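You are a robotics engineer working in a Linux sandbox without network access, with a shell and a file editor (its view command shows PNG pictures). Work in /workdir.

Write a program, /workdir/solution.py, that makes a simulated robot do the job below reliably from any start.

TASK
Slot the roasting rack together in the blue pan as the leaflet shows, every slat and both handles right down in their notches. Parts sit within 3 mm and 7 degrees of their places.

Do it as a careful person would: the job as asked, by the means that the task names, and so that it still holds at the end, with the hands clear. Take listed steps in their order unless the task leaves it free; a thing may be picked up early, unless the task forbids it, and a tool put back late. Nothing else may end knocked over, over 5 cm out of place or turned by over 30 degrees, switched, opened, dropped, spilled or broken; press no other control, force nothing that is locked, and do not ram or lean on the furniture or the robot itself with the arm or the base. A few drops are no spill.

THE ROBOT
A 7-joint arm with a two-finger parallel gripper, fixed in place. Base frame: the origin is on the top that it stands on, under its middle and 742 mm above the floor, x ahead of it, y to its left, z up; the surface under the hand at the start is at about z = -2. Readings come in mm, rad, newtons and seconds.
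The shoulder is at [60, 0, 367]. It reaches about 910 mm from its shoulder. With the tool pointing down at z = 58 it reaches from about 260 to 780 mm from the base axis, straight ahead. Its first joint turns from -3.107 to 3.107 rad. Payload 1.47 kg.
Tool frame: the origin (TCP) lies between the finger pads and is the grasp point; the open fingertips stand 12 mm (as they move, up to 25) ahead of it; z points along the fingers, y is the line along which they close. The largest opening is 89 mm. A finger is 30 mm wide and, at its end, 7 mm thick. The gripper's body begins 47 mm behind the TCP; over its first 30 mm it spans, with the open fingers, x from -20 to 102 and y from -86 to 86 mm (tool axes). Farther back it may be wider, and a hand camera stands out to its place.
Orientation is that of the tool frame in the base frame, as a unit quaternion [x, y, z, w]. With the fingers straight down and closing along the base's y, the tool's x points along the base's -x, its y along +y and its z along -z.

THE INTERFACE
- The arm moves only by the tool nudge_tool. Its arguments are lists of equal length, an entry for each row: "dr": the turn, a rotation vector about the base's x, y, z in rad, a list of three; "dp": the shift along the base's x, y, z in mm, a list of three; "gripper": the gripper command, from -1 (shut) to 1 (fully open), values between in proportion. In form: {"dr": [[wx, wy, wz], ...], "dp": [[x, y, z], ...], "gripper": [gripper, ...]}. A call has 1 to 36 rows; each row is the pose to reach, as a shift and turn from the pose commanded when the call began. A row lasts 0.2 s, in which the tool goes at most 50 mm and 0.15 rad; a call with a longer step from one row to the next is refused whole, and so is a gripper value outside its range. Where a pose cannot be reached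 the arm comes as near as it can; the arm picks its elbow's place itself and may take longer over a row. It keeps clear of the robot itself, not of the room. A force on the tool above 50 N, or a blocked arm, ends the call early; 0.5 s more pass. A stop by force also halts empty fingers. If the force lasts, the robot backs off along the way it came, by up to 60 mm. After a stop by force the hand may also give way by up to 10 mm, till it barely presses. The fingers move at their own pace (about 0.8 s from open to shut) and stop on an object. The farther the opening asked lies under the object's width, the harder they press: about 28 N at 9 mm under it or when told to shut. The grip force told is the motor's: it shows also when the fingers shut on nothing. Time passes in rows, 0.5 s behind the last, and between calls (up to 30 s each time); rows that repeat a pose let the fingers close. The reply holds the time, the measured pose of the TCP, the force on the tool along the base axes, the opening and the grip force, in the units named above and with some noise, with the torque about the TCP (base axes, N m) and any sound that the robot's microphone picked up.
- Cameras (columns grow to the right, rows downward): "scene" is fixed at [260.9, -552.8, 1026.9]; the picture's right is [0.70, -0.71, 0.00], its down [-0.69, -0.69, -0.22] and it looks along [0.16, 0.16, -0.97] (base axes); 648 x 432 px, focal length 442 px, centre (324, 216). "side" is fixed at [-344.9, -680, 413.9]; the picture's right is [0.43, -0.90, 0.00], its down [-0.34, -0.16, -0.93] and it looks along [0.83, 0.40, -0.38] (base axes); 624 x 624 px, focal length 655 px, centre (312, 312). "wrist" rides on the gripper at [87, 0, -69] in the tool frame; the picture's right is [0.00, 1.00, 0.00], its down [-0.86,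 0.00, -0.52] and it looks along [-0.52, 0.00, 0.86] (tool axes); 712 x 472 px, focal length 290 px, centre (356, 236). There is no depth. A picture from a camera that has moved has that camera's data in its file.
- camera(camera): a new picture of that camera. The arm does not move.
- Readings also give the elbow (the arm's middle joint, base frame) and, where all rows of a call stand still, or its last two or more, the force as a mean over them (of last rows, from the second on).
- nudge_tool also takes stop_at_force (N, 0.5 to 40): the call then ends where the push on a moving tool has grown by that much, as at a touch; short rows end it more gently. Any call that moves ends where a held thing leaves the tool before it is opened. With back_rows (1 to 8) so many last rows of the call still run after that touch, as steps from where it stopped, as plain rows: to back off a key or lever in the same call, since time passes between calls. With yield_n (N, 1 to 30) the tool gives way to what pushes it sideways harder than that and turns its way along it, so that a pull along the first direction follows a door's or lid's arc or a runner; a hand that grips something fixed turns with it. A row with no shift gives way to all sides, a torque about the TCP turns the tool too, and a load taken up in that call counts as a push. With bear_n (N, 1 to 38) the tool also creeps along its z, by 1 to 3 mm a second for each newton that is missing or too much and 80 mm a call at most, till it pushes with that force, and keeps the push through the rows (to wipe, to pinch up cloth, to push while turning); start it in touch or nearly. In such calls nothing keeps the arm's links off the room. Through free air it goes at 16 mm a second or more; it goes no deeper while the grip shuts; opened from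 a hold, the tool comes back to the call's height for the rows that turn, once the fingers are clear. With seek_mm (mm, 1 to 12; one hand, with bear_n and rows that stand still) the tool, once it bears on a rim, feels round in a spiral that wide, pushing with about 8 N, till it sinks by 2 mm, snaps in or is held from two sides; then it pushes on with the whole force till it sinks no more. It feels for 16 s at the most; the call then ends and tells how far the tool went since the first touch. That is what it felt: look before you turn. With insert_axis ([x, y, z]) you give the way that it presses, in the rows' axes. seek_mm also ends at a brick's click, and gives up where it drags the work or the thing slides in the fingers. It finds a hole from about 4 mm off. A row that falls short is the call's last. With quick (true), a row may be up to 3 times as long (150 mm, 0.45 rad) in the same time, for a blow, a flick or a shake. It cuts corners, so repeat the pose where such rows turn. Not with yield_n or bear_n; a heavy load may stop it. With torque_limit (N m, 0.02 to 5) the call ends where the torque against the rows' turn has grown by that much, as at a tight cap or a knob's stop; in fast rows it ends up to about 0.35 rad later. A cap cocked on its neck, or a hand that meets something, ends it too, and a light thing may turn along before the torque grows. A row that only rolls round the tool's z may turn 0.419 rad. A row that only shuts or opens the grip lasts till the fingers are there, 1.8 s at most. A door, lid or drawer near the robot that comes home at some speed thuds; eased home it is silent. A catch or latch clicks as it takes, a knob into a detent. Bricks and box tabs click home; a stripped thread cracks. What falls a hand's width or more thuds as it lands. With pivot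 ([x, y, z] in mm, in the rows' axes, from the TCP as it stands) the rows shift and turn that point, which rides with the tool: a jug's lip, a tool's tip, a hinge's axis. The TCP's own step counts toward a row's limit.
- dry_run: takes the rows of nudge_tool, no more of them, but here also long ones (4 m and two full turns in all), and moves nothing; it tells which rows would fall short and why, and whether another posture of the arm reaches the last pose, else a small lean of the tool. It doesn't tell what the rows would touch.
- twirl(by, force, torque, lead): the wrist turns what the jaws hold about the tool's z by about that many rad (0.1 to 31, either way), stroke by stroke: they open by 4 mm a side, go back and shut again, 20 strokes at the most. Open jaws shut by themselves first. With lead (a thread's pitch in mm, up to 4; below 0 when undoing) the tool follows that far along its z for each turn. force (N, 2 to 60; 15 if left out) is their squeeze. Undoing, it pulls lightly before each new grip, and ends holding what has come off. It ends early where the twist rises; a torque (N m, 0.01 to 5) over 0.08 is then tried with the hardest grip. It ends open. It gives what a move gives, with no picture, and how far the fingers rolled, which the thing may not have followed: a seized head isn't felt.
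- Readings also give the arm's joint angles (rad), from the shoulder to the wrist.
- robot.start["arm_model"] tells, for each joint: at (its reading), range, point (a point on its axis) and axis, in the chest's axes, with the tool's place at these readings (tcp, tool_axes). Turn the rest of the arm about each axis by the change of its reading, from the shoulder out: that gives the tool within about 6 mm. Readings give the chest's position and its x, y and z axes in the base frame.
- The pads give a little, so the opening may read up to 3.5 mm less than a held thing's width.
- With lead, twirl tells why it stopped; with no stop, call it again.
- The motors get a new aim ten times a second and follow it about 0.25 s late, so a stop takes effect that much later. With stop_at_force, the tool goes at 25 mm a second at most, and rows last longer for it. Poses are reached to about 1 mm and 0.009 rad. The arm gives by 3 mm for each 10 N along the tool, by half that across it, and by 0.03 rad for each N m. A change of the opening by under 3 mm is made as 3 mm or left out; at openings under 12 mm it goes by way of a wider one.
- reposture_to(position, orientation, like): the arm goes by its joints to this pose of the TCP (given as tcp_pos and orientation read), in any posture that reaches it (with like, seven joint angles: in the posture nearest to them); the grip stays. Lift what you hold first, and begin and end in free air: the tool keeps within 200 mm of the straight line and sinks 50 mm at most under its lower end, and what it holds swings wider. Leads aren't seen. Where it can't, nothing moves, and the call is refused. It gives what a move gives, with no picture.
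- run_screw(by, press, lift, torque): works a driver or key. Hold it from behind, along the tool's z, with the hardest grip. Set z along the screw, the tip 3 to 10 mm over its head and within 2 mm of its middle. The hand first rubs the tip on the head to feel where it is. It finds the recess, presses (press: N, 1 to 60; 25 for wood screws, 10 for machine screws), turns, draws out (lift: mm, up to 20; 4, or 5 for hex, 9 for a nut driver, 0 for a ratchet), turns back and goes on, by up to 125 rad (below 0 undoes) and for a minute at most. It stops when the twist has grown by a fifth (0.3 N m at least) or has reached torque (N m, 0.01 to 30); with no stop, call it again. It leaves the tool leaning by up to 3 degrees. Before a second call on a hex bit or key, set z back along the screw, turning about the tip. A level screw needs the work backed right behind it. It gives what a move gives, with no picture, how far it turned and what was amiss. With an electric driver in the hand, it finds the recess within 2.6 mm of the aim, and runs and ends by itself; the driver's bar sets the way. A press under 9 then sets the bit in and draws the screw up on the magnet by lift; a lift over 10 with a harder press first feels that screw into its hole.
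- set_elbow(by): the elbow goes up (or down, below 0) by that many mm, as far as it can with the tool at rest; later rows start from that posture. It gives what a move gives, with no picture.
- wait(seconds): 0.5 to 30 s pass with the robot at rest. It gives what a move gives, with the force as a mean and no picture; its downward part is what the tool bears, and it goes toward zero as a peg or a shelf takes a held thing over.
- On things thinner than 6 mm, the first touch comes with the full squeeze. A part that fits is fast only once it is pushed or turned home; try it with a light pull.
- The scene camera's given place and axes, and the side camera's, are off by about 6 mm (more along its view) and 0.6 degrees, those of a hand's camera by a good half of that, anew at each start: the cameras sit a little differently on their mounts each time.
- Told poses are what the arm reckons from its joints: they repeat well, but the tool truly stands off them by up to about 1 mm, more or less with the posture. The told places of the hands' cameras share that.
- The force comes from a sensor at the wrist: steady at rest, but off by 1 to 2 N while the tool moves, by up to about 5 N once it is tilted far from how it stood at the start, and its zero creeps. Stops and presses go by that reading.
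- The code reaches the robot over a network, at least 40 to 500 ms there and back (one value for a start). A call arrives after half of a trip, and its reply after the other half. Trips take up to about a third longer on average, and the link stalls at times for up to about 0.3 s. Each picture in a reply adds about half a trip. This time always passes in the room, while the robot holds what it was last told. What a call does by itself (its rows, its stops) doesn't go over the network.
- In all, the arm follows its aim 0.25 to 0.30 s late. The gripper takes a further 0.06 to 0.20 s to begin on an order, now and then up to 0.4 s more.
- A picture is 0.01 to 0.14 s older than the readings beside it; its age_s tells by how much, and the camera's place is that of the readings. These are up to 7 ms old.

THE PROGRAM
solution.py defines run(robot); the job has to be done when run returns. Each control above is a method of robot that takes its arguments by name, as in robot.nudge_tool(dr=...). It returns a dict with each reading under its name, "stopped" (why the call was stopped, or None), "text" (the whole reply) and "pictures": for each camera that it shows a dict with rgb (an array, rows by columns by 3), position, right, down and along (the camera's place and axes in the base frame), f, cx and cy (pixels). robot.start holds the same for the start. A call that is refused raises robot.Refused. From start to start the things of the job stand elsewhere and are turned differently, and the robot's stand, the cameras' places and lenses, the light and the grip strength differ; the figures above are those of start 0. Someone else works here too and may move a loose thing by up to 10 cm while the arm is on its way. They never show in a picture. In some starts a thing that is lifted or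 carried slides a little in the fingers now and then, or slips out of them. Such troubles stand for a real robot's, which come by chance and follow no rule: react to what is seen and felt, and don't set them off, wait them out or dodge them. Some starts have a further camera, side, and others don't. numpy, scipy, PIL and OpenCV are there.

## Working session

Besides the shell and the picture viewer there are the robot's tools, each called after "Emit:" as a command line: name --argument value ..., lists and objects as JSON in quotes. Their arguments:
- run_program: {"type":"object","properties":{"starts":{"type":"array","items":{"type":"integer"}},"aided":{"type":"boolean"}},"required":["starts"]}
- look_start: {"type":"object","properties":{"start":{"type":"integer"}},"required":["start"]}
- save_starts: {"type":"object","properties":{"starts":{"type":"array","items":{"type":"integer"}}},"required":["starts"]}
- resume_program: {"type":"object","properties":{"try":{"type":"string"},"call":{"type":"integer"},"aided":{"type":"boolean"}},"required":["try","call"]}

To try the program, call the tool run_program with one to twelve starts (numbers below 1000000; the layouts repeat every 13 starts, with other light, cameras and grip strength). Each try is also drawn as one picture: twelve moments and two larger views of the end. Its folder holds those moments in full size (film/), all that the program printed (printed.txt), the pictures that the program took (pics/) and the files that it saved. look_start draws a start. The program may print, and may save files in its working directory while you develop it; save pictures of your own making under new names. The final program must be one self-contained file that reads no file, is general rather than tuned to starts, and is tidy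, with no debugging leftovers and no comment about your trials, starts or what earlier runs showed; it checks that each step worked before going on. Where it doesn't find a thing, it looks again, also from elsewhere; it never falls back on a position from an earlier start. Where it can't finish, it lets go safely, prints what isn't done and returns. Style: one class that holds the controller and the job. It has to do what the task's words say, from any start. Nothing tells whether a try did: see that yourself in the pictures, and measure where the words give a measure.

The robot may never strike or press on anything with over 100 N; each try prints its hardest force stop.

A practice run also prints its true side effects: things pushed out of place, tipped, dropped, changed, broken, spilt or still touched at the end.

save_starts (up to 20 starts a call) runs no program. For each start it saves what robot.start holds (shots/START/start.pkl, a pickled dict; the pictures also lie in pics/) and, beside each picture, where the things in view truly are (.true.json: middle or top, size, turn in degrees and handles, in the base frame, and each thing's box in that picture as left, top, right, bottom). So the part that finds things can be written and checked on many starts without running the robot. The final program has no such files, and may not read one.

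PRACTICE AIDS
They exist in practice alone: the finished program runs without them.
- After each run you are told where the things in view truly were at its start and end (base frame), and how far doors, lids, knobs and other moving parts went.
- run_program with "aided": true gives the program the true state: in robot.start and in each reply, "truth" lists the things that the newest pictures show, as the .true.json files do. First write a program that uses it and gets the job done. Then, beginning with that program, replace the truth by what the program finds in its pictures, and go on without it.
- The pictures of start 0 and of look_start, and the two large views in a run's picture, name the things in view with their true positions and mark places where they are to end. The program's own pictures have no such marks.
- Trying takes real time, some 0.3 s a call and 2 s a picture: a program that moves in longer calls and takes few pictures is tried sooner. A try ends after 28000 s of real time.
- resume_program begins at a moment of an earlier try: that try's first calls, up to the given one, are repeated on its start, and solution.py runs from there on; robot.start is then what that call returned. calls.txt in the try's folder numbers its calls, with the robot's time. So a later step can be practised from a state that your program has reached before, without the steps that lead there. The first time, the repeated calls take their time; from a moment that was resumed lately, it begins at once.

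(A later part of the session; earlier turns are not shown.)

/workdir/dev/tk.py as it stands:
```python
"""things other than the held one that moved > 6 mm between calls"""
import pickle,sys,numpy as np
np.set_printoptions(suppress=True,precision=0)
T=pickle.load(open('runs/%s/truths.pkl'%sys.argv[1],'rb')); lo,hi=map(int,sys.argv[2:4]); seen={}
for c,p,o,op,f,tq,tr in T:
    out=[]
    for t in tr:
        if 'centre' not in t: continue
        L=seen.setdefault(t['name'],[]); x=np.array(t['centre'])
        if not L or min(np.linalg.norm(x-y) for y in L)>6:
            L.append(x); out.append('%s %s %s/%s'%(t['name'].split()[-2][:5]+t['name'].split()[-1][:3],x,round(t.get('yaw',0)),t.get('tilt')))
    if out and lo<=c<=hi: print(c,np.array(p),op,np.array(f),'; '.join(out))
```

```bash
cd /workdir && sed -n 1480,1960p sol.py
```

```text
                before = thing.pose
                if np.linalg.norm((before - near)[:2]) < 260 and not self.refit(thing, views):
                    self.inspect(thing)
                thing.slid = thing.slid + thing.pose - before
            part = self.locate(kind, views, near)
            if part:
                middle = part.origin + part.rot[:, 2] * kind.crown / 2
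                self.loose[-1] = pose_along(middle, part.rot[:, 0])
                return part
        raise Unfinished("a fallen %s is not to be found" % kind.name)

    # ---------------------------------------------------------------- picking a fallen part up

    def holders(self):
        """The blocks on the boards and the sockets in the pan, two for each part."""
        holders = [SimpleNamespace(pose=shifted(board.pose, [0, slot.y, 0]), floor=BOARD_TOP,
                                   height=board.block_height, span=(BLOCK_AT - 7, BLOCK_AT + 7),
                                   empty=not slot.kind)
                   for board in self.things[1:] for slot in board.slots]
        return holders + [SimpleNamespace(pose=shifted(self.pan.pose, [*seat.at[:2], seat.yaw]),
                                          floor=PAN_FLOOR, height=PLATE.entry, span=(85.0, 114.0),
                                          empty=not seat.done) for seat in self.seats[:2]]

    def lanes(self, kind):
        """The strips of bare floor on which a part can lie flat."""
        if kind is PLATE:
            return [SimpleNamespace(pose=self.pan.pose + [0, 0, np.pi / 2], floor=PAN_FLOOR)]
        slots = self.plate_board.slots
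        return [SimpleNamespace(pose=shifted(self.plate_board.pose, [0, (a.y + b.y) / 2, 0]),
                                floor=BOARD_TOP)
                for a, b in zip(slots, slots[1:]) if not (a.kind or b.kind)]

    def obstacles(self, part=None):
        """Points on the pan's rim, the boards' edges, the holders and the standing parts; with
        a part, only those near the line that it lies along."""
        points = [self.world(self.pan.pose, outline(np.subtract(RIM_HALF, inset), 80)[0]
                             + UP * RIM_HEIGHT) for inset in (0, 5)]
        points += [self.world(board.pose, outline(board.half, 70)[0] + UP * (BOARD_TOP - 3.6))
                   for board in self.things[1:]]
        points += [self.world(pose, skin(kind, 4.0)[0] + UP * foot)
                   for kind, pose, foot in self.standing_parts()]
        for holder in self.holders():
            tops = grid(np.outer((-1, 1), np.linspace(*holder.span, 4)).ravel(),
                        np.linspace(-HOLDER_HALF, HOLDER_HALF, 4), holder.floor + holder.height)
            points.append(self.world(holder.pose, tops.reshape(-1, 3)))
        points = np.vstack(points)
        if part is None:
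            return points
        return points[np.linalg.norm((points - part.origin) @ part.rot[:, 1:], axis=1) < 150]

    def height_over_floor(self, points):
        """How far points are above the table, the board or the pan's floor beneath them."""
        heights = points[..., 2] - self.table
        for thing in self.things:
            inside = (np.abs(relative(thing.pose, points)[..., :2]) < thing.half).all(-1)
            heights = heights - inside * (PAN_FLOOR if thing is self.pan else BOARD_TOP)
        return heights

    def way_to_floor(self, point, rot, opening):
        """How far the hand can go ahead till a fingertip meets the floor."""
        tips = grid((-15, 15), np.outer((-1, 1), opening / 2 + np.array([0, 7])).ravel(),
                    fingertip(opening)).reshape(-1, 3)
        return self.height_over_floor(point + tips @ rot.T).min() / -rot[2, 2]

    def crowding(self, point, rot):
        """A cost for the bulk of the hand being over things that aren't known."""
        bulges = np.array([[102, 0, -60], [-75, 0, -90], [0, 80, -70], [0, -80, -70]])
        return 0.2 * np.clip(-self.room(point + bulges @ rot.T), 0, 60).max()

    @staticmethod
    def tool_axes_along(part, leans, pitches=(0.0,)):
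        """Orientations of the tool with its x axis along a part, and how much each is tilted."""
        for ahead in (part.rot[:, 0], -part.rot[:, 0]):
            across = np.cross(-UP, ahead) / np.hypot(*ahead[:2])
            rot = np.column_stack([ahead, across, np.cross(ahead, across)])
            for lean, pitch in product(leans, pitches):
                yield rot @ turn([lean, pitch, 0]), np.hypot(lean, pitch)

    @staticmethod
    def section(part, along, rot):
        """A cut through a part as the tool meets it: its middle, its width, how far past the
        middle the fingertips must and may go, and a cost for what shutting them will do."""
        kind, rise = part.kind, part.rot[:, 2] @ rot
        if kind is HANDLE:
            middle = part.origin + part.rot @ [along, 0, RED_HEIGHT]
            return middle, kind.thick, 4.0, FINGERTIP, 10 * np.arccos(np.clip(-rise[2], -1, 1))
        height = np.interp(abs(along) + 15, (0, kind.half), kind.top)
        middle = part.origin + part.rot @ [along, 0, height / 2]
        _, width, depth = np.abs(rise) * (height - kind.thick)
        slope = np.degrees(np.arcsin(np.clip(-rise[2], -1, 1)))
        cost = np.interp(slope, (-60, -40, -20, -12, -8, 12, 25, 40, 60, 90),
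                         (30, 40, 55, 40, 12, 10, 25, 15, 3, 0))
        cost *= 2 if kind is PLATE and slope < 0 else 1
        if abs(slope) < 52:
            if kind is PLATE and along:
                cost = 100 + 2 * max(0, abs(slope) - 12)
            return middle, width + kind.thick, depth / 2 - 1, depth / 2 + 6, cost
        deepest = kind.crown + FINGERTIP - kind.grip - 1.5
        return middle, width + kind.thick, 6 - depth / 2, deepest - depth / 2, cost

    def surface_of(self, part):
        """Points on a stray part, with their heights above the table."""
        return part.origin + skin(part.kind, 4.0)[0] @ part.rot.T - UP * self.table

    def plan_grasp(self, part, obstacles, margin=0.5):
        """The best way to take a stray part, by its middle if possible, with the hand keeping
        that far off the obstacles. None if there is none."""
        kind, plans = part.kind, []
        leeways = [(4, 4), (4, 1.5), (1.5, 4), (1.5, 1.5)] + [(8, 8)] * (kind is HANDLE)
        stations = [0.0]
        if kind is not PLATE or self.surface_of(part)[:, 2].max() > BOARD_TOP:
            stations += [side * station for station in kind.stations for side in (1, -1)]
        leans = [0, 0.08, -0.08, 0.25, -0.25, 0.45, -0.45] + [0.62, -0.62] * (kind is PLATE)
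        for rot, lean in self.tool_axes_along(part, leans):
            rise = part.rot[:, 2] @ rot
            roll = np.arctan2(-rise[1], -rise[2])
            later = min(cost for cost, _ in self.walls(roll)) if kind is HANDLE else 0
            flat = kind is PLATE and abs(rise[2]) < 0.3
            for along, (left, right) in product(stations, leeways):
                middle, width, least, most, cost = self.section(part, along, rot)
                cost += later + 40 * lean + 0.3 * abs(along) + 40 * (abs(along) > 30)
                cost += np.interp(left + right, (3, 8, 16), (15, 0, -4))
                jaws = max(width + left + right, 12.5)
                aside = np.sign(left - right) * ((jaws - width) / 2 - min(left, right))
                point = middle + rot @ [0, aside, -fingertip(jaws)]
                floor = self.way_to_floor(point, rot, jaws)
                for depth in np.unique(np.minimum([least + 3, (least + most) / 2, most], floor)):
                    goal, spare = point + depth * rot[:, 2], depth - least
                    room = clearance(goal, rot, jaws, obstacles, width * flat) if spare >= 0 else -9
                    if room > margin and reachable(goal - 70 * rot[:, 2], rot, MAX_TWIST):
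                        plans.append(SimpleNamespace(
                            point=goal, rot=rot, jaws=jaws, roll=roll, middle=middle,
                            along=along * np.sign(rot[:, 0] @ part.rot[:, 0]),
                            by_end=abs(along) > 30, spare=spare, grounded=depth == floor,
                            cost=cost + strain(goal, rot) + self.crowding(goal, rot)
                            + 6 * max(0, 3 - room) + 12 * max(0, 2 - spare) + (most - depth) / 2))
        return min((plan for plan in plans if plan.cost < np.inf), key=lambda plan: plan.cost,
                   default=None)

    def seize(self, part, grasp, obstacles):
        """Shuts the fingers on a stray part and lifts it out. False if that doesn't work."""
        kind, down = part.kind, grasp.rot[:, 2]
        self.note('seize', grasp.point, np.degrees(lean_and_twist(grasp.point, grasp.rot)[0]), grasp.jaws, grasp.along, np.degrees(grasp.roll), grasp.spare, grasp.cost)  # DEV
        self.jaws = grasp.jaws
        self.travel(grasp.point - 70 * down, grasp.rot, height=165.0)
        tare = self.load()
        self.move(grasp.point - 35 * down, step=12)
        self.move(grasp.point + 3 * grasp.grounded * down, step=3, stop_at_force=4)
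        self.note('down', (self.tool()[0] - grasp.point) @ grasp.rot, self.reading['ft_force'])  # DEV
        if (grasp.point - self.tool()[0]) @ down < grasp.spare + 1.5:
            self.shut_at_floor()
            self.note('shut', self.reading['opening'], self.reading['ft_force'])  # DEV
            if self.grips(kind.thick, grasp.jaws - kind.thick):
                sunk = (grasp.middle - self.tool()[0]) @ down
                height = sunk + (RED_HEIGHT if kind is HANDLE else kind.crown / 2) - 2
                self.held, self.off_grip = kind, np.array([grasp.along, 0, height - kind.grip])
                start = self.aim
                if self.lift_out(part, grasp, obstacles, tare):
                    return True
                self.move(start, grasp.rot, step=5, stop_at_force=20)
                self.forget_hold()
            self.set_jaws(grasp.jaws)
        self.move(self.aim - 70 * down, step=15)
        return False

    def lift_out(self, part, grasp, obstacles, tare):
        """Lifts a seized part. A plate that is held by one end is swung upright first, or, if
        held by its edges, lifted only a little. False if it is caught on something."""
        rot, shifts = self.aim_rot, [self.way_out(part, obstacles), UP * 50]
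        if part.kind is PLATE and grasp.by_end:
            if self.grips(PLATE.thick, 15.0):
                rot, below = upright(azimuth(rot[:, 0])), grasp.middle - self.aim
                shifts = [below + UP * (np.linalg.norm(below) + 18), UP * 25, UP * 60]
            else:
                shifts = [] if self.penned() else [shifts[0], UP * 10]
        for shift, force in zip(shifts, (12, 6, 6)):
            if (self.move(self.aim + shift, rot, step=4, stop_at_force=force)
                    or (tare - self.load())[2] > MAX_LOAD):
                self.note('!! hooked', self.reading['ft_force'] - tare[:3])  # DEV
                return False
        return True

    @staticmethod
    def way_out(part, obstacles):
        """A first lift that also draws a lying part from under whatever hangs over it."""
        if abs(part.rot[2, 2]) > 0.95:
            return UP * 12
        points = part.origin + contour(part.kind, 4.0)[0] @ part.rot.T
        across = np.cross(UP, part.rot[:, 0])
        above = obstacles[:, None, 2] > points[:, 2] + 3

        def cost(shift):
            apart = (obstacles[:, None] - points - shift * across)[above, :2]
            return 0.1 * abs(shift) - np.linalg.norm(apart, axis=1).min(initial=4.0)

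        return min((0, 5, -5, 10, -10, 16, -16), key=cost) * across + UP * 12

    def take_neighbour(self, part):
        """Takes, in place of a stray part, one of its kind that stands in the way."""
        kind, board = part.kind, self.board_of(part.kind)
        stray = self.surface_of(part) + UP * self.table
        for slot in board.slots:
            pose = shifted(board.pose, [0, slot.y, 0])
            if slot.kind is not kind or np.abs(relative(pose, stray)[:, 1]).min() > kind.top[1]:
                continue
            self.vacate(slot, pose)
            other = SimpleNamespace(kind=kind, origin=self.world(pose, UP * BOARD_TOP),
                                    rot=turn(UP * pose[2]))
            obstacles = np.vstack([self.obstacles(other), stray])
            grasp = self.plan_grasp(other, obstacles, margin=-1.5)
            self.note('!! neighbour', grasp and grasp.cost)  # DEV
            if grasp and not grasp.by_end and self.seize(other, grasp, obstacles):
                return grasp
            slot.kind = kind
            self.loose.pop()
        return None

    def pushes(self, part, way, obstacles):
        """Ways for shut fingers to push a part that far along: cost, start, end, orientation."""
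        ahead = np.sign(way) * part.rot[:, 0] * [1, 1, 0]
        rots = self.tool_axes_along(part, (0, 0.2, -0.2), (0, 0.3, -0.3))
        for (rot, tilt), share, aside in product(rots, (0.1, 0.5, 0.9), (0, 5, -5)):
            behind = [-np.sign(way) * (part.kind.half + 24), 0, share * part.kind.top[1]]
            start = part.origin + part.rot @ behind + rot @ [0, aside, 7 - FINGERTIP]
            path = start + np.outer(np.linspace(0, abs(way) + 9, 4), ahead)
            path[:, 2] += max(0, *(1 - self.way_to_floor(point, rot, 0.0) for point in path))
            room = min(clearance(point, rot, 0.0, obstacles) for point in path)
            cost = (40 * tilt + abs(aside) + 8 * abs(share - 0.5) + 30 * max(0, 2 - room)
                    + max(strain(point, rot) for point in path) + self.crowding(start, rot))
            yield cost, path[0], path[-1], rot

    def shove(self, part, obstacles):
        """Pushes a part along its length, so that an end comes free to be taken."""
        plans = []
        for way in (35, -35, 50, -50, 70, -70, 90, -90):
            ahead = part.rot[:, 0] * [1, 1, 0]
            moved = SimpleNamespace(kind=part.kind, origin=part.origin + way * ahead, rot=part.rot)
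            grasp = self.plan_grasp(moved, obstacles)
            tip = moved.origin + np.sign(way) * part.kind.half * ahead
            if grasp:
                later = (grasp.cost + max(0, -self.room(tip[None])[0])
                         + np.linalg.norm(grasp.point - within(grasp.point, 290.0, 660.0)))
                plans += [(cost + later, *push)
                          for cost, *push in self.pushes(part, way, obstacles) if cost < np.inf]
        if not plans:
            raise Unfinished("the fingers cannot get at a fallen %s" % part.kind.name)
        _, start, end, rot = min(plans, key=lambda plan: plan[0])
        self.note('!! shove', (end - start) @ rot, _)  # DEV
        self.jaws = 0.0
        self.travel(start + UP * 70, rot, height=165.0)
        self.move(start, step=5, stop_at_force=5)
        self.move(self.aim + end - start, step=5, stop_at_force=10)
        self.move(self.aim + 0.05 * (start - end))
        self.move(self.aim - 70 * rot[:, 2], step=15)

    def make_room(self, part):
        """Slides the pan and the boards away from a part that lies on the table among them."""
        row = (self.plate_board.pose - self.slat_board.pose) * [1, 1, 0]
        goals = []
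        for thing in self.things:
            shift = 30 * np.sign((thing.pose - part.origin) @ row) * row / np.linalg.norm(row)
            rim = placed(thing.pose, outline(thing.half, 21)[0])
            if self.room(rim + shift).min() > -12:
                goals.append((thing, thing.pose + shift))
        self.rearrange(goals, 12.0)

    def hover_at(self, places, aside, alongs=(0, 10, -10, 24, -24)):
        """Carries the held part over the handiest of some places, that far toward the tool's y
        from its middle. Tells the place and where the tool is with its fingertips on the floor."""
        opening = self.reading["opening"] + 6
        obstacles, plans = self.obstacles(), []
        for place, flip, along in product(places, (0, np.pi), alongs):
            pose = place.pose + [0, 0, flip]
            point = self.world(pose, [self.off_grip[0] + along, -aside,
                                      place.floor + fingertip(opening)])
            rot = upright(pose[2])
            room = min(clearance(point - rot @ back, rot, opening, obstacles)
                       for back in ([0, 0, 0], [0, aside, 0], [self.off_grip[0], aside, 0]))
            tips = point + grid([0], (-opening / 2, opening / 2), fingertip(opening))[0] @ rot.T
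            swing = np.linalg.norm(turn_between(self.aim_rot, rot))
            way = np.linalg.norm((point - self.aim)[:2])
            cost = (strain(point, rot) + 0.1 * way + 3 * swing + abs(along)
                    + 25 * max(0, 3 - room) + 12 * self.height_over_floor(tips).max())
            plans.append((cost, place, point, rot, way + 150 * swing > 110))
        cost, place, point, rot, far = min(plans, key=lambda plan: plan[0], default=[np.inf] * 5)
        if cost == np.inf:
            raise Unfinished("there is no place to lay a fallen %s down" % self.held.name)
        self.note('place', point, cost)  # DEV
        self.travel(np.array([*point[:2], max(self.aim[2], point[2] + 45)]), rot,
                    (far or self.held is not SLAT) * (self.headroom() + 45))
        return place, point

    def loosen(self, slack):
        self.forget_hold()
        self.set_jaws(max(self.reading["opening"] + slack, 13.0))

    def lay_aside(self, roll=0.0):
        """Lays the held part on its side, where there is room to take it afresh. One end of a
        handle's red grip goes on a block, so that the fingers can reach well past it."""
        kind, topple = self.held, False
        if kind is HANDLE and abs(roll) > 0.5:
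            _, point = self.hover_at(self.lanes(kind), -25 * np.sign(roll), (29, -29))
        elif self.grips(kind.thick):
            _, point = self.hover_at(self.lanes(kind), -kind.top[1] / 2 - 1.5)
            topple = True
        else:
            _, point = self.hover_at([holder for holder in self.holders() if holder.empty], 0.0)
        self.touch_down(point[2], beyond=3, force=4)
        self.loosen(6)
        if topple:
            self.move(np.array([*self.aim[:2], max(self.aim[2], point[2] + 0.6 * kind.crown)]))
            self.move(self.aim + 11 * self.aim_rot[:, 1], step=4, stop_at_force=10)
        self.move(self.aim + UP * 60, step=12)

    def penned(self):
        """Whether the hand is between the two handles on their board."""
        sides = [np.sign(relative(pose, self.aim + FINGERTIP * self.aim_rot[:, 2])[1])
                 for kind, pose, _ in self.standing_parts() if kind is HANDLE]
        return sum(sides) == 0

    def tip(self, roll):
        """Turns a plate that lay across both handles steeper, and lets it sink between them."""
        rise = self.aim_rot @ [0, -np.sin(roll), -np.cos(roll)]
        uphill = heading(azimuth(rise * np.sign(rise[2])))
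        axis = np.cross(uphill, UP)
        spin = turn(axis * (0.85 - lean_and_twist(self.aim, self.aim_rot)[0] @ axis))
        pads = 12 * self.aim_rot[:, 2]
        self.move(self.aim + pads - spin @ pads - 4 * uphill + 18 * UP, spin @ self.aim_rot,
                  step=1.5, stop_at_force=10)
        self.move(self.aim + 12 * uphill, step=3, stop_at_force=4)
        self.move(self.aim - 14 * UP, step=3, stop_at_force=4)
        self.note('!! tip', self.reading['opening'], self.reading['ft_force'], np.degrees(lean_and_twist(self.aim, self.aim_rot)[0]))  # DEV
        self.loosen(8)
        self.move(self.aim - 50 * self.aim_rot[:, 2], step=12)

    def tug(self, side):
        """Drags a plate by the edges of one end, with its foot to that side, onto the nearest
        free place. It is too heavy to be lifted like this."""
        places = [holder for holder in self.holders()[:-2] if holder.empty] + self.lanes(PLATE)
        place = min(places, key=lambda place: np.linalg.norm((place.pose - self.loose[-1])[:2]))
        yaw = place.pose[2] + np.pi * (heading(place.pose[2]) @ self.aim_rot[:, 0] < 0)
        goal = self.world([*place.pose[:2], yaw],
                          [self.off_grip[0], 5 * side, place.floor + FINGERTIP + 55])
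        if not self.move(self.aim + (goal - self.aim) * [0.25, 0.25, 1], step=4, stop_at_force=8):
            self.move(goal, upright(yaw), step=4, stop_at_force=6)
        self.note('!! tug', self.reading['opening'], self.reading['ft_force'], goal - self.aim)  # DEV
        self.touch_down(goal[2], beyond=45, force=3)
        self.loosen(6)
        self.move(self.aim + UP * 60, step=12)

    def stand_up(self, side):
        """Stands a part up that is held by its edges, with its foot to that side. It is laid on
        a holder, taken again with the fingertips right down, and let tip over the holder's
        shoulder. Then one finger pushes its foot under it while the other closes in."""
        kind, along = self.held, self.off_grip[0]
        tipping = 1.19 * kind.balance - kind.crown / 2
        holders = [h for h in self.holders() if h.empty and h.height >= kind.crown / 4]
        holder, point = self.hover_at(holders, side * (HOLDER_HALF + tipping))
        across = side * self.aim_rot[:, 1]
        self.move(self.aim - (0.19 * kind.balance + 7) * across)
        self.touch_down(point[2], beyond=4, force=4)
        self.loosen(5)
        point[2] += self.touch_down(point[2], beyond=4, force=4)
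        self.move(np.array([*self.aim[:2], point[2] + 1.0]))
        self.set_jaws(0.0)
        self.note('regrip', self.reading['opening'], self.reading['ft_force'])  # DEV
        if self.grips(kind.crown):
            self.move(point + UP * 1.5, step=3)
            self.loosen(3.5)
            self.move(self.aim + 3 * across)
            self.move(self.aim - UP * 2.5, step=1.5)
            slopes = np.radians([48, 55, 68, 78, 85])
            behind = holder.height / np.tan(slopes)
            overhang = np.maximum(kind.crown * np.cos(slopes) - behind, 3) + 3
            for near, far in zip(behind[1:] + kind.thick, overhang):
                jaws = max(near + far, 12.5)
                self.move(point - UP * 0.5 + (near - jaws / 2 - tipping) * across, step=2)
                self.set_jaws(jaws)
            self.jaws = 0.0
            self.move(point + (1 - tipping) * across, dwell=3)
        self.note('flipped', self.reading['opening'], self.reading['ft_force'])  # DEV
        if self.grips(kind.thick):
            self.held, self.off_grip = kind, np.array([along, 0, FINGERTIP - kind.grip - 1])
            self.move(self.aim + 3 * across + UP * 5, step=3)
        else:
            self.loosen(6)
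        self.move(self.aim + UP * 55, step=8)

    def walls(self, roll):
        """The poses beside the plates' free ends against which a handle can be turned back
        from that roll in the fingers, each with its cost."""
        walls = []
        for seat in self.seats[-2:]:
            side = np.sign(seat.at[1])
            pose = shifted(self.pan.pose, [9, side * (PLATE.half + 1.5), np.pi * (side * roll < 0)])
            if not seat.done:
                cost = strain(self.world(pose, UP * 110), upright(pose[2]))
                walls.append((min(cost + 10, 100) * (abs(roll) > MAX_ROLL), pose))
        return walls

    def right_handle(self, roll):
        """Swings a handle that is held by its red grip till it hangs straight down: its lower
        edge rests against the plates' ends while the hand goes over it in an arc. The red grip
        rolls toward the fingertips on the way."""
        _, pose = min(self.walls(roll), key=lambda wall: wall[0])
        side, lean = np.sign(roll), np.clip(abs(roll) - 0.9, 0, 0.6)

        def station(share, push):
            angle = share * (abs(roll) - lean)
            rot = upright(pose[2]) @ turn([side * share * lean, 0, 0])
            red = self.world(pose, [self.off_grip[0], side * (RED_HEIGHT * np.sin(angle) - push),
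                                    52 + RED_HEIGHT * np.cos(angle)])
            return red - self.off_grip[2] * rot[:, 2], rot

        point, rot = station(1.0, -8.0)
        self.travel(point + UP * 40, rot, self.headroom() + 80)
        if self.wound():
            self.travel(point + UP * 40, rot, SURVEY_HEIGHT - 100, afresh=True)
        self.move(point, step=5, stop_at_force=8)
        for share in np.linspace(1, 0, int(abs(roll) / 0.15) + 2):
            self.move(*station(share, 2.0), step=4, stop_at_force=12)
            self.note('arc', share, self.reading['ft_force'], self.reading['torque'] @ self.aim_rot)  # DEV
        self.move(*station(0.0, -4.0))
        self.off_grip[2] += 4 * abs(roll)
        self.move(self.aim + UP * 50, step=12)

    def set_upright(self, grasp):
        """Gets a part that was seized upright in the hand, or lays it down for a better hold."""
        kind, roll = self.held, grasp.roll
        if kind is PLATE and grasp.by_end and not self.grips(kind.thick):
            if self.penned():
                self.tip(roll)
            else:
                self.tug(np.sign(roll))
        elif kind is not HANDLE:
            if grasp.by_end or (self.grips(kind.thick) and abs(roll) > np.pi / 2):
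                self.note('!! aside')  # DEV
                self.lay_aside()
            elif not self.grips(kind.thick):
                self.stand_up(np.sign(roll))
        elif abs(roll) <= MAX_ROLL:
            self.off_grip[1] = (RED_HEIGHT - 8) * np.sin(roll)
        elif abs(roll) < min(1.9, (FINGERTIP - self.off_grip[2] - 5.5) / 7):
            self.right_handle(roll)
        else:
            self.note('!! prop')  # DEV
            self.lay_aside(roll)

    def on_table(self, part):
        """Whether a stray part touches the table."""
        points = self.surface_of(part)
        low = relative(self.pan.pose, points[points[:, 2] < 7])
        return 2 * (np.abs(low[:, :2]) > RIM_HALF).any(1).sum() > len(low)

    def retrieve(self, kind):
        """Gets a stray part back into the hand, upright."""
        widened = misses = 0
        for _ in range(18):
            part = self.search(kind)
            obstacles = self.obstacles(part)
            grasp = self.plan_grasp(part, obstacles, 0.5 + 1.5 * misses) if misses < 3 else None
            awkward = not grasp or grasp.by_end
            instead = awkward and self.take_neighbour(part)
            if instead:
                self.set_upright(instead)
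            elif (widened < (2 if grasp else 5) and self.on_table(part)
                  and (awkward or misses or grasp.cost > 42)):
                widened, misses = widened + 1, 0
                self.note('!! room')  # DEV
                self.make_room(part)
            elif not grasp:
                misses = 0
                self.shove(part, obstacles)
            elif self.seize(part, grasp, obstacles):
                misses = 0
                self.set_upright(grasp)
            else:
                misses += 1
                self.note('!! missed')  # DEV
            if self.held:
                return
```

```bash
cd /workdir && rm -f v/* && sed -n 323,486p sol.py && sed -n 1093,1100p sol.py && sed -n 1236,1256p sol.py && sed -n 1960,2009p sol.py; sed -n 118,124p runs/056_start141/calls.txt | cut -c1-400; python3 dev/tk.py 056_start141 110 124
```

```text
    def note(self, *words):  # DEV
        pass  # DEV

    # ---------------------------------------------------------------- moving

    def tool(self):
        return (np.array(self.reading["tcp_pos"], float),
                Rotation.from_quat(self.reading["orientation"]).as_matrix())

    def world(self, pose, points):
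        return placed(pose, points) + UP * self.table

    def follow(self, path, **options):
        """Sends poses as rows and keeps track of the commanded pose. True if it ended early."""
        for first in range(0, len(path), 36):
            rows = path[first:first + 36]
            self.reading = self.robot.nudge_tool(
                dp=[(point - self.aim).tolist() for point, _ in rows],
                dr=[turn_between(self.aim_rot, rot).tolist() for _, rot in rows],
                gripper=[2 * self.jaws / MAX_OPENING - 1] * len(rows), **options)
            if self.held and ("left the tool" in (self.reading["stopped"] or "")
                              or not self.grips(self.held.thick, MAX_OPENING)):
                self.aim, self.aim_rot = self.tool()
                name = self.held.name
                self.forget_hold()
                raise Astray("a %s slipped out of the fingers" % name)
            short = "out of reach" in self.reading["text"]
            if not (short or self.reading["stopped"]):
                self.aim, self.aim_rot = rows[-1]
                continue
            way = rows[-1][0] - self.aim
            if options and not short and way @ way > 0.01:
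                share = (self.tool()[0] - self.aim) @ way / (way @ way)
                self.aim = self.aim + share * way
                self.aim_rot = turn(np.clip(share, 0, 1)
                                    * turn_between(self.aim_rot, rows[-1][1])) @ self.aim_rot
            else:
                self.aim, self.aim_rot = self.tool()
            return True
        return False

    def move(self, point, rot=None, step=40.0, dwell=0, **options):
        """A straight move, by step mm a row. True if it ended early."""
        rot = self.aim_rot if rot is None else rot
        way, spin = point - self.aim, turn_between(self.aim_rot, rot)
        count = int(max(np.linalg.norm(way) / step, np.linalg.norm(spin) / 0.13)) + 1
        shares = list(np.arange(1, count + 1) / count) + [1.0] * dwell
        return self.follow([(self.aim + s * way, turn(s * spin) @ self.aim_rot) for s in shares],
                           **options)

    def travel(self, point, rot, height=CARRY_HEIGHT, afresh=False):
        """Goes to a pose in free air. An upper arm that has wound round is unwound on the way,
        if the hand is empty or a fresh posture is asked for."""
        if (afresh or not self.held) and self.wound():
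            high = within([*self.aim[:2], self.table + SURVEY_HEIGHT], 420.0, 480.0)
            self.cross_to(high, upright(bearing(high)), height)
            self.unwind(high, upright(bearing(high)))
        self.cross_to(point, rot, height)
        self.raise_elbow()

    def wound(self):
        return abs(self.reading["joint angles"][2]) > np.pi / 2

    def cross_to(self, point, rot, height):
        """Up to that height, across and down, the wrist rolling within its range."""
        level = max(self.table + height, point[2])
        far = farthest(level)
        start = within([*self.aim[:2], max(level, self.aim[2])], NEAREST, far)
        end = within([*point[:2], level], NEAREST, far)
        lean0, twist0 = lean_and_twist(self.aim, self.aim_rot)
        lean1, twist1 = lean_and_twist(point, rot)
        twist0 += 2 * np.pi * round((self.reading["joint angles"][6] - twist0) / (2 * np.pi))
        shares = np.linspace(0, 1, 200)
        fine = [(self.aim + s * (start - self.aim), self.aim_rot) for s in shares]
        for s in shares:
            spot = within(start + s * (end - start), min(300.0, *radius([start, end])), far)
            yaw = bearing(spot) - twist0 - s * (twist1 - twist0)
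            fine.append((spot, turn(lean0 + s * (lean1 - lean0)) @ upright(yaw)))
        fine += [(end + s * (point - end), rot) for s in shares]
        path = fine[:1]
        for here, ahead in zip(fine, fine[1:]):
            if (np.linalg.norm(ahead[0] - path[-1][0]) > 45
                    or np.trace(ahead[1] @ path[-1][1].T) < 1 + 2 * np.cos(0.14)):
                path.append(here)
        self.follow(path[1:] + [(point, rot)] * 2)
        if self.reading["stopped"]:
            raise Unfinished("the arm was stopped on its way: " + self.reading["stopped"])
        if not self.is_at(point, rot):
            self.note('!! short', self.tool()[0], point, self.reading['joint angles'])  # DEV
            if not self.unwind(end, rot) or self.move(point, rot, dwell=2):
                raise Unfinished("the arm cannot reach a place that it needs")
        spot, spot_rot = self.tool()
        self.aim = self.aim + 0.3 * (spot - self.aim)
        self.aim_rot = turn(0.3 * turn_between(self.aim_rot, spot_rot)) @ self.aim_rot

    def is_at(self, point, rot):
        spot, spot_rot = self.tool()
        return (np.linalg.norm(spot - point) < 5
                and np.linalg.norm(turn_between(spot_rot, rot)) < 0.03)

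    def unwind(self, point, rot):
        """Takes the pose with the elbow up and the wrist in the middle of its range. False if
        there is no way to."""
        like = [bearing(point), 0.2, 0.0, 2.0, 0.0, 1.0, lean_and_twist(point, rot)[1]]
        self.note('unwind', self.reading['joint angles'])  # DEV
        try:
            self.reading = self.robot.reposture_to(
                position=point.tolist(), like=[float(angle) for angle in like],
                orientation=Rotation.from_matrix(rot).as_quat().tolist())
        except self.robot.Refused:
            return False
        self.aim, self.aim_rot = self.tool()
        return True

    def raise_elbow(self):
        """Keeps the elbow on top, for it wanders sideways, toward any wall beside the robot."""
        for _ in range(2):
            if abs(np.cross(heading(bearing(self.aim)), self.reading["elbow"] - SHOULDER)[2]) > 40:
                self.note('elbow', self.reading['joint angles'])  # DEV
                with suppress(self.robot.Refused):
                    self.reading = self.robot.set_elbow(by=300)

    def set_jaws(self, opening):
        self.jaws = opening
        self.move(self.aim, dwell=1)

    def shut_at_floor(self):
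        """Shuts the fingers bit by bit, the hand drawing back as their tips swing forward."""
        while 30 < self.jaws > self.reading["opening"] - 2:
            before, self.jaws = self.jaws, self.jaws - 7
            back = fingertip(self.jaws) - fingertip(before)
            self.move(self.aim - back * self.aim_rot[:, 2], dwell=1)
        self.set_jaws(0.0)

    def load(self):
        """The force and the torque on the tool at rest."""
        self.move(self.aim, dwell=1)
        return np.array([*self.reading["ft_force"], *self.reading["torque"]])

    def grips(self, thickness, excess=3.0):
        return max(1.8, thickness - 3.5) < self.reading["opening"] < thickness + excess

    def forget_hold(self):
        """Notes where the held part leaves the hand."""
        ahead = self.aim_rot[:, 0]
        self.loose[-1] = pose_along(self.aim - self.off_grip[0] * ahead, ahead)
        self.held, self.off_grip = None, np.zeros(3)

    def touch_down(self, height, beyond, force, step=2.0):
        """Goes down till it really presses on something, at most so far beyond the height at
        which that is expected. Tells how far above that height it ended."""
        free = self.reading["ft_force"][2]
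        for _ in range(6):
            before = self.tool()[0][2]
            stopped = self.move(np.array([*self.aim[:2], height - beyond]), step=step,
                                stop_at_force=force)
            if (not stopped or before - self.tool()[0][2] < 0.5
                    or self.reading["ft_force"][2] - free > force / 2):
                break
        return self.tool()[0][2] - height

    # ---------------------------------------------------------------- seeing

    def look(self, camera="wrist"):
    def headroom(self):
        """The height at which a carried part's lower edge clears everything. A plate that is
        held by one end droops."""
        handle_in = any(seat.done and seat.kind is HANDLE for seat in self.seats)
        droops = self.held is PLATE and abs(self.off_grip[0]) > 30
        return HEADROOM + 38 * handle_in + 130 * droops

    def wiggle(self, reach):
        raise Unfinished("a handle does not stand upright")

    def fit_part(self, seat):
        """Brings a part into its seat, and fetches it again wherever else it ends up."""
        for _ in range(8):
            try:
                if self.loose:
                    self.retrieve(seat.kind)
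                else:
                    self.pick(seat.kind)
                seat.done = self.insert(seat)
            except Astray as trouble:
                self.note('!! slipped', seat.kind.name)  # DEV
                print("Looking for it: %s." % trouble)
            if seat.done:
                self.loose.pop()
                return
        raise Unfinished("a %s does not go into its place" % seat.kind.name)

    # ---------------------------------------------------------------- finding a fallen part

                return
        raise Unfinished("a fallen %s could not be picked up" % kind.name)

    # ---------------------------------------------------------------- the job

    def build(self):
        self.survey()
        self.bring_into_reach()
        for seat in self.seats:
            self.fit_part(seat)
        self.put_back()
        for seat in self.seats[-2:]:
            self.straighten(seat)

    def put_back(self):
        """Undoes the sliding of the pan and the boards."""
        for _ in range(2):
            self.rearrange([(thing, thing.pose - thing.slid) for thing in self.things
                            if thing.slid.any()], 12.0)

    def withdraw(self):
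        """Lays down what the hand still holds, and lifts it clear."""
        with suppress(Unfinished, self.robot.Refused):
            if self.held:
                self.lay_aside()
        with suppress(Unfinished, self.robot.Refused):
            if self.held:
                self.touch_down(self.table + FINGERTIP, beyond=0, force=4)
                self.loosen(10)
        with suppress(Unfinished, self.robot.Refused):
            self.move(np.array([*self.aim[:2], max(self.aim[2], self.table + CARRY_HEIGHT)]))

    def run(self):
        try:
            self.build()
            print("The rack is slotted together.")
        except (Unfinished, ValueError, self.robot.Refused) as trouble:
            missing = [seat.kind.name for seat in self.seats if not seat.done]
            print("Not done: %s. Still to go in: %s." % (trouble, ", ".join(missing) or "nothing"))
            self.withdraw()
            with suppress(Unfinished, self.robot.Refused):
                self.put_back()
        self.withdraw()
        for thing in self.things:
            if np.linalg.norm(thing.slid[:2]) > 30:
                print("Not done: the %s is not back in its place." % thing.name)


def run(robot):
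    RackBuilder(robot).run()
118 278.2 s nudge_tool
119 279.6 s nudge_tool
120 283.8 s nudge_tool
121 285.2 s nudge_tool
122 287.7 s nudge_tool
123 290.8 s nudge_tool
124 292.0 s nudge_tool
115 [ 492. -225.   56.] 10.4 [-1.  1.  9.] notchpla [ 523. -314.   27.] 93/54
116 [ 505. -225.   77.] 8.8 [2. 1. 7.] notchpla [ 524. -313.   36.] 94/30
118 [ 501. -224.   96.] 2.8 [-0.  0. -2.] notchpla [ 508. -309.   38.] 95/6
120 [ 501. -223.  156.] 2.8 [-0. -0. -2.] notchpla [ 508. -292.   70.] 95/25
122 [ 383. -291.  206.] 6.8 [-0. -0.  1.] notchpla [ 434. -273.   95.] 164/76
123 [ 658. -165.  206.] 0.0 [ 0. -0.  0.] notchpla [ 579. -161.   30.] 10/90
```

View /workdir/runs/056_start141/film.png

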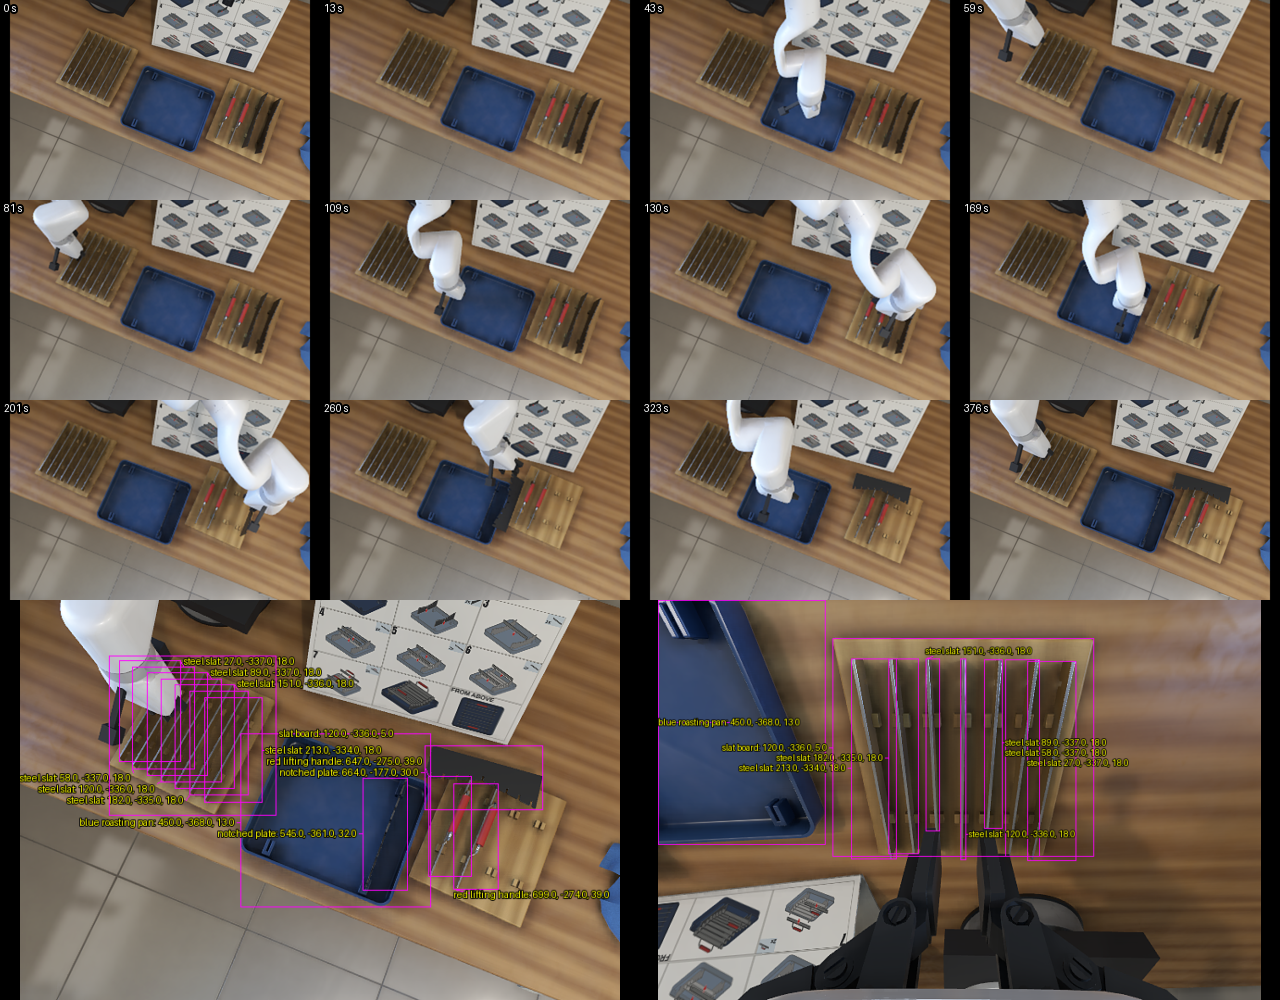

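```bash
cd /workdir && cat dev/pl.py; python3 dev/pl.py 056_start135 160 | tail -n 20; python3 dev/tk.py 056_start135 90 150 | cut -c1-200; sed -n 20,56p sol.py; sed -n 99,170p sol.py
```

```text
"""all grasp plans for a recorded tour"""
from data import *
import sol,builtins
run,call=sys.argv[1],int(sys.argv[2])
f='/tmp/part_%s_%d.pkl'%(run,call)
T=tour(run,call); b,V,k=prepare(T)
if not os.path.exists(f): pickle.dump(b.locate(k,V,b.last_seen),open(f,'wb'))
part=pickle.load(open(f,'rb')); part.kind=k
print(compare(part,T[-1]['truth']),'in board',relative(b.plate_board.pose,part.origin-UP*b.table),part.rot[:,2]@turn(UP*b.plate_board.pose[2]))
def mymin(*a,**kw):
    if 'default' in kw and len(a)==1:
        P=sorted(a[0],key=kw['key']); seen=set()
        for p in P:
            key=(round(np.degrees(lean_and_twist(p.point,p.rot)[0]@part.rot[:,0])),abs(p.along))
            if key not in seen and len(seen)<14:
                seen.add(key); print(key,'jaws %.0f roll %.0f spare %.1f cost %.0f'%(p.jaws,np.degrees(p.roll),p.spare,p.cost))
        return P[0] if P else None
    return builtins.min(*a,**kw)
sol.min=mymin
b.plan_grasp(part,b.obstacles(part))
err [-0.1 -1.  -0.4] yaw -0.1 tilt 103 true 103 in board [ 1.228 95.619 15.59 ] [-0.043  0.975 -0.218]
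98 [ 716. -251.   79.] 2.8 [-0. -0. -3.] notchpla [ 717. -251.   68.] 94/0
99 [ 716. -251.  142.] 2.8 [-1. -0. -3.] notchpla [ 717. -251.  130.] 94/0
100 [ 714. -252.  100.] 2.8 [-0. -0. -3.] notchpla [ 714. -251.   89.] 94/1
101 [ 713. -252.  100.] 32.1 [-0. -1. -0.] notchpla [ 761. -248.    9.] 94/106
122 [ -45. -296.   39.] 2.8 [ 8.  1. 10.] steelsla [ -44. -296.   21.] 95/1; slatboa [  49. -288.    8.] 5/0
135 [ 547. -260.   78.] 13.6 [ 6. -1.  1.] notchpla [ 752. -246.    8.] 96/103; liftihan [ 550. -258.   42.] 94/4; liftihan [ 602. -256.   42.] 94/0; plateboa [ 627. -254.   10.] 4/0
SHOULDER = np.array([60.0, 0.0, 367.0])
WRIST_BACK, WRIST_ASIDE, WRIST_REACH = 246.7, 76.0, 640.0
NEAREST, EASY_REACH = 210.0, (235.0, 694.0)
EASY_TWIST, MAX_TWIST = 2.4, 2.95
STAND = (-135.0, 135.0, -145.0, 230.0)
MAX_OPENING, FINGERTIP = 89.0, 24.0
CARRY_HEIGHT, SURVEY_HEIGHT, HEADROOM = 200.0, 345.0, 100.0

# The pan, the boards and the parts.
RIM_HALF, RIM_HEIGHT, PAN_FLOOR = (147.1, 124.6), 36.0, 4.0
BOARD_TOP, BLOCK_AT, HOLDER_HALF, MAX_SLANT = 12.0, 60.0, 8.0, 0.5
PLATE_AT, NOTCH_PITCH, NOTCH_RISE, LOWEST_SEAT = 95.0, 24.0, 5.43, 28.0
BAR_HEIGHT, RED_HEIGHT, MAX_ROLL, MAX_LOAD = 22.0, 58.0, 0.08, 5.0
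MAP_CELL = 4.0
MAP_AXIS = np.arange(-1150, 1151, MAP_CELL)

# half: half length; top: height of the upper edge at the middle and at the end; crown: where
# shut fingertips land on the middle; grip: height of the TCP; entry: depth of the joint;
# balance: height of the centre of mass; stations: how far off its middle it may be taken;
# probes: where it is pressed home (along, height).
PLATE = SimpleNamespace(name="plate", half=106.0, top=(42.0, 66.0), crown=45.4, grip=44.0,
                        thick=3.0, jaws=24.0, entry=19.0, balance=27.5,
                        stations=(58, 72, 92), probes=[(0, 45.4)])
SLAT = SimpleNamespace(name="slat", half=114.0, top=(22.0, 22.0), crown=22.0, grip=29.0,
                       thick=3.0, jaws=19.0, entry=18.0, balance=11.0, stations=(25, 50, 75, 100),
                       probes=[(0, 22.0)])
HANDLE = SimpleNamespace(name="handle", half=114.0, top=(22.0, 22.0), crown=65.0, grip=58.0,
                         thick=14.0, jaws=34.0, entry=18.0, stations=(8, 15, 22),
                         probes=[(-76, 22.0), (76, 22.0)])

# How a fallen part may lie off the place where it left the hand: along, across, over the floor,
# yaw and pitch.
SUNK = [(4, 5, 2, 0.015, 0.01)]
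TUMBLED = [(18, 18, 8, 0.03, 0.025), (45, 45, 18, 0.2, 0.06), (90, 90, 35, 0.8, 0.12)]
SKIDDED = [(60, 60, 2, 0.9, 0.01)] * 3


def within(point, near, far):
    """The point, moved along its bearing into the given ring round the shoulder."""
    flat = SHOULDER + heading(bearing(point)) * np.clip(radius(point), near, far)
    return np.array([flat[0], flat[1], point[2]])


def nearest(height):
    """How near the upright tool may come at that height without the elbow jutting out behind."""
    return np.interp(height, (165, 280, 345), (EASY_REACH[0], 300, 315))


def farthest(height):
    """How far from the shoulder the upright tool easily goes at that height."""
    return WRIST_ASIDE - 10 + np.sqrt(WRIST_REACH ** 2 - (height + WRIST_BACK - SHOULDER[2]) ** 2)


def lean_and_twist(point, rot):
    """Splits an orientation into its lean from upright and the roll that the wrist needs."""
    axis = np.cross(-UP, rot[:, 2])
    sine = np.linalg.norm(axis)
    lean = axis * np.arctan2(sine, -rot[2, 2]) / max(sine, 1e-9)
    ahead = turn(-lean) @ rot[:, 0]
    return lean, wrap(bearing(point) - azimuth(ahead))


def reachable(point, rot, twist=EASY_TWIST):
    wrist = point - WRIST_BACK * rot[:, 2] - SHOULDER
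    along = wrist @ rot[:, 2]
    across = np.linalg.norm(wrist - along * rot[:, 2])
    return (np.hypot(across - WRIST_ASIDE, along) <= WRIST_REACH
            and np.hypot(*wrist[:2]) >= NEAREST and abs(lean_and_twist(point, rot)[1]) <= twist)


def cramp(point, rot):
    """How much nearer to the shoulder the wrist is than it easily goes."""
    return max(0.0, EASY_REACH[0] - 7 - radius(point - WRIST_BACK * rot[:, 2]))


def strain(point, rot):
    """How unwelcome a pose is to the wrist; infinite where the arm cannot take it."""
    if not reachable(point, rot, MAX_TWIST):
        return np.inf
    twist = abs(lean_and_twist(point, rot)[1])
    return 2 * twist + 40 * max(0, twist - EASY_TWIST) + cramp(point, rot)


def leaned(rot, target, back):
    """An orientation, leaned about its x axis as far as the arm needs to point the tool at a
    target from that far back."""
    def cost(lean):
        tilted = rot @ turn([lean, 0, 0])
        point = target - back * tilted[:, 2]
        return 60 * abs(lean) + cramp(point, tilted) + 100 * (not reachable(point, tilted))

    return rot @ turn([min(np.arange(-8, 9) * 0.08, key=cost), 0, 0])


def fingertip(opening):
    """How far the fingertips stand ahead of the TCP; they swing on an arc."""
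    return FINGERTIP - 54.3 + np.sqrt(55.0 ** 2 - (opening / 2 - 9.0) ** 2)


def clearance(point, rot, opening, obstacles, held=0.0):
    """How far the hand keeps off the given points while it shuts to the width held."""
    x, y, z = ((obstacles - point) @ rot).T
    back = fingertip(opening) - z
    width = opening / 2 + np.interp(back, (5.5, 6.5, 45, 58, 75), (7, 14.5, 14.5, 29, 45))
    between = np.minimum(held / 2 - np.abs(y), 25 - back) - 1
    fingers = np.max([np.abs(x) - 16, np.abs(y) - width, -back, between], axis=0)
    body = np.max([np.abs(x - 31) - 71, np.abs(y) - 30, z + 47], axis=0)
    return np.minimum(fingers, body).min(initial=99.0)
```

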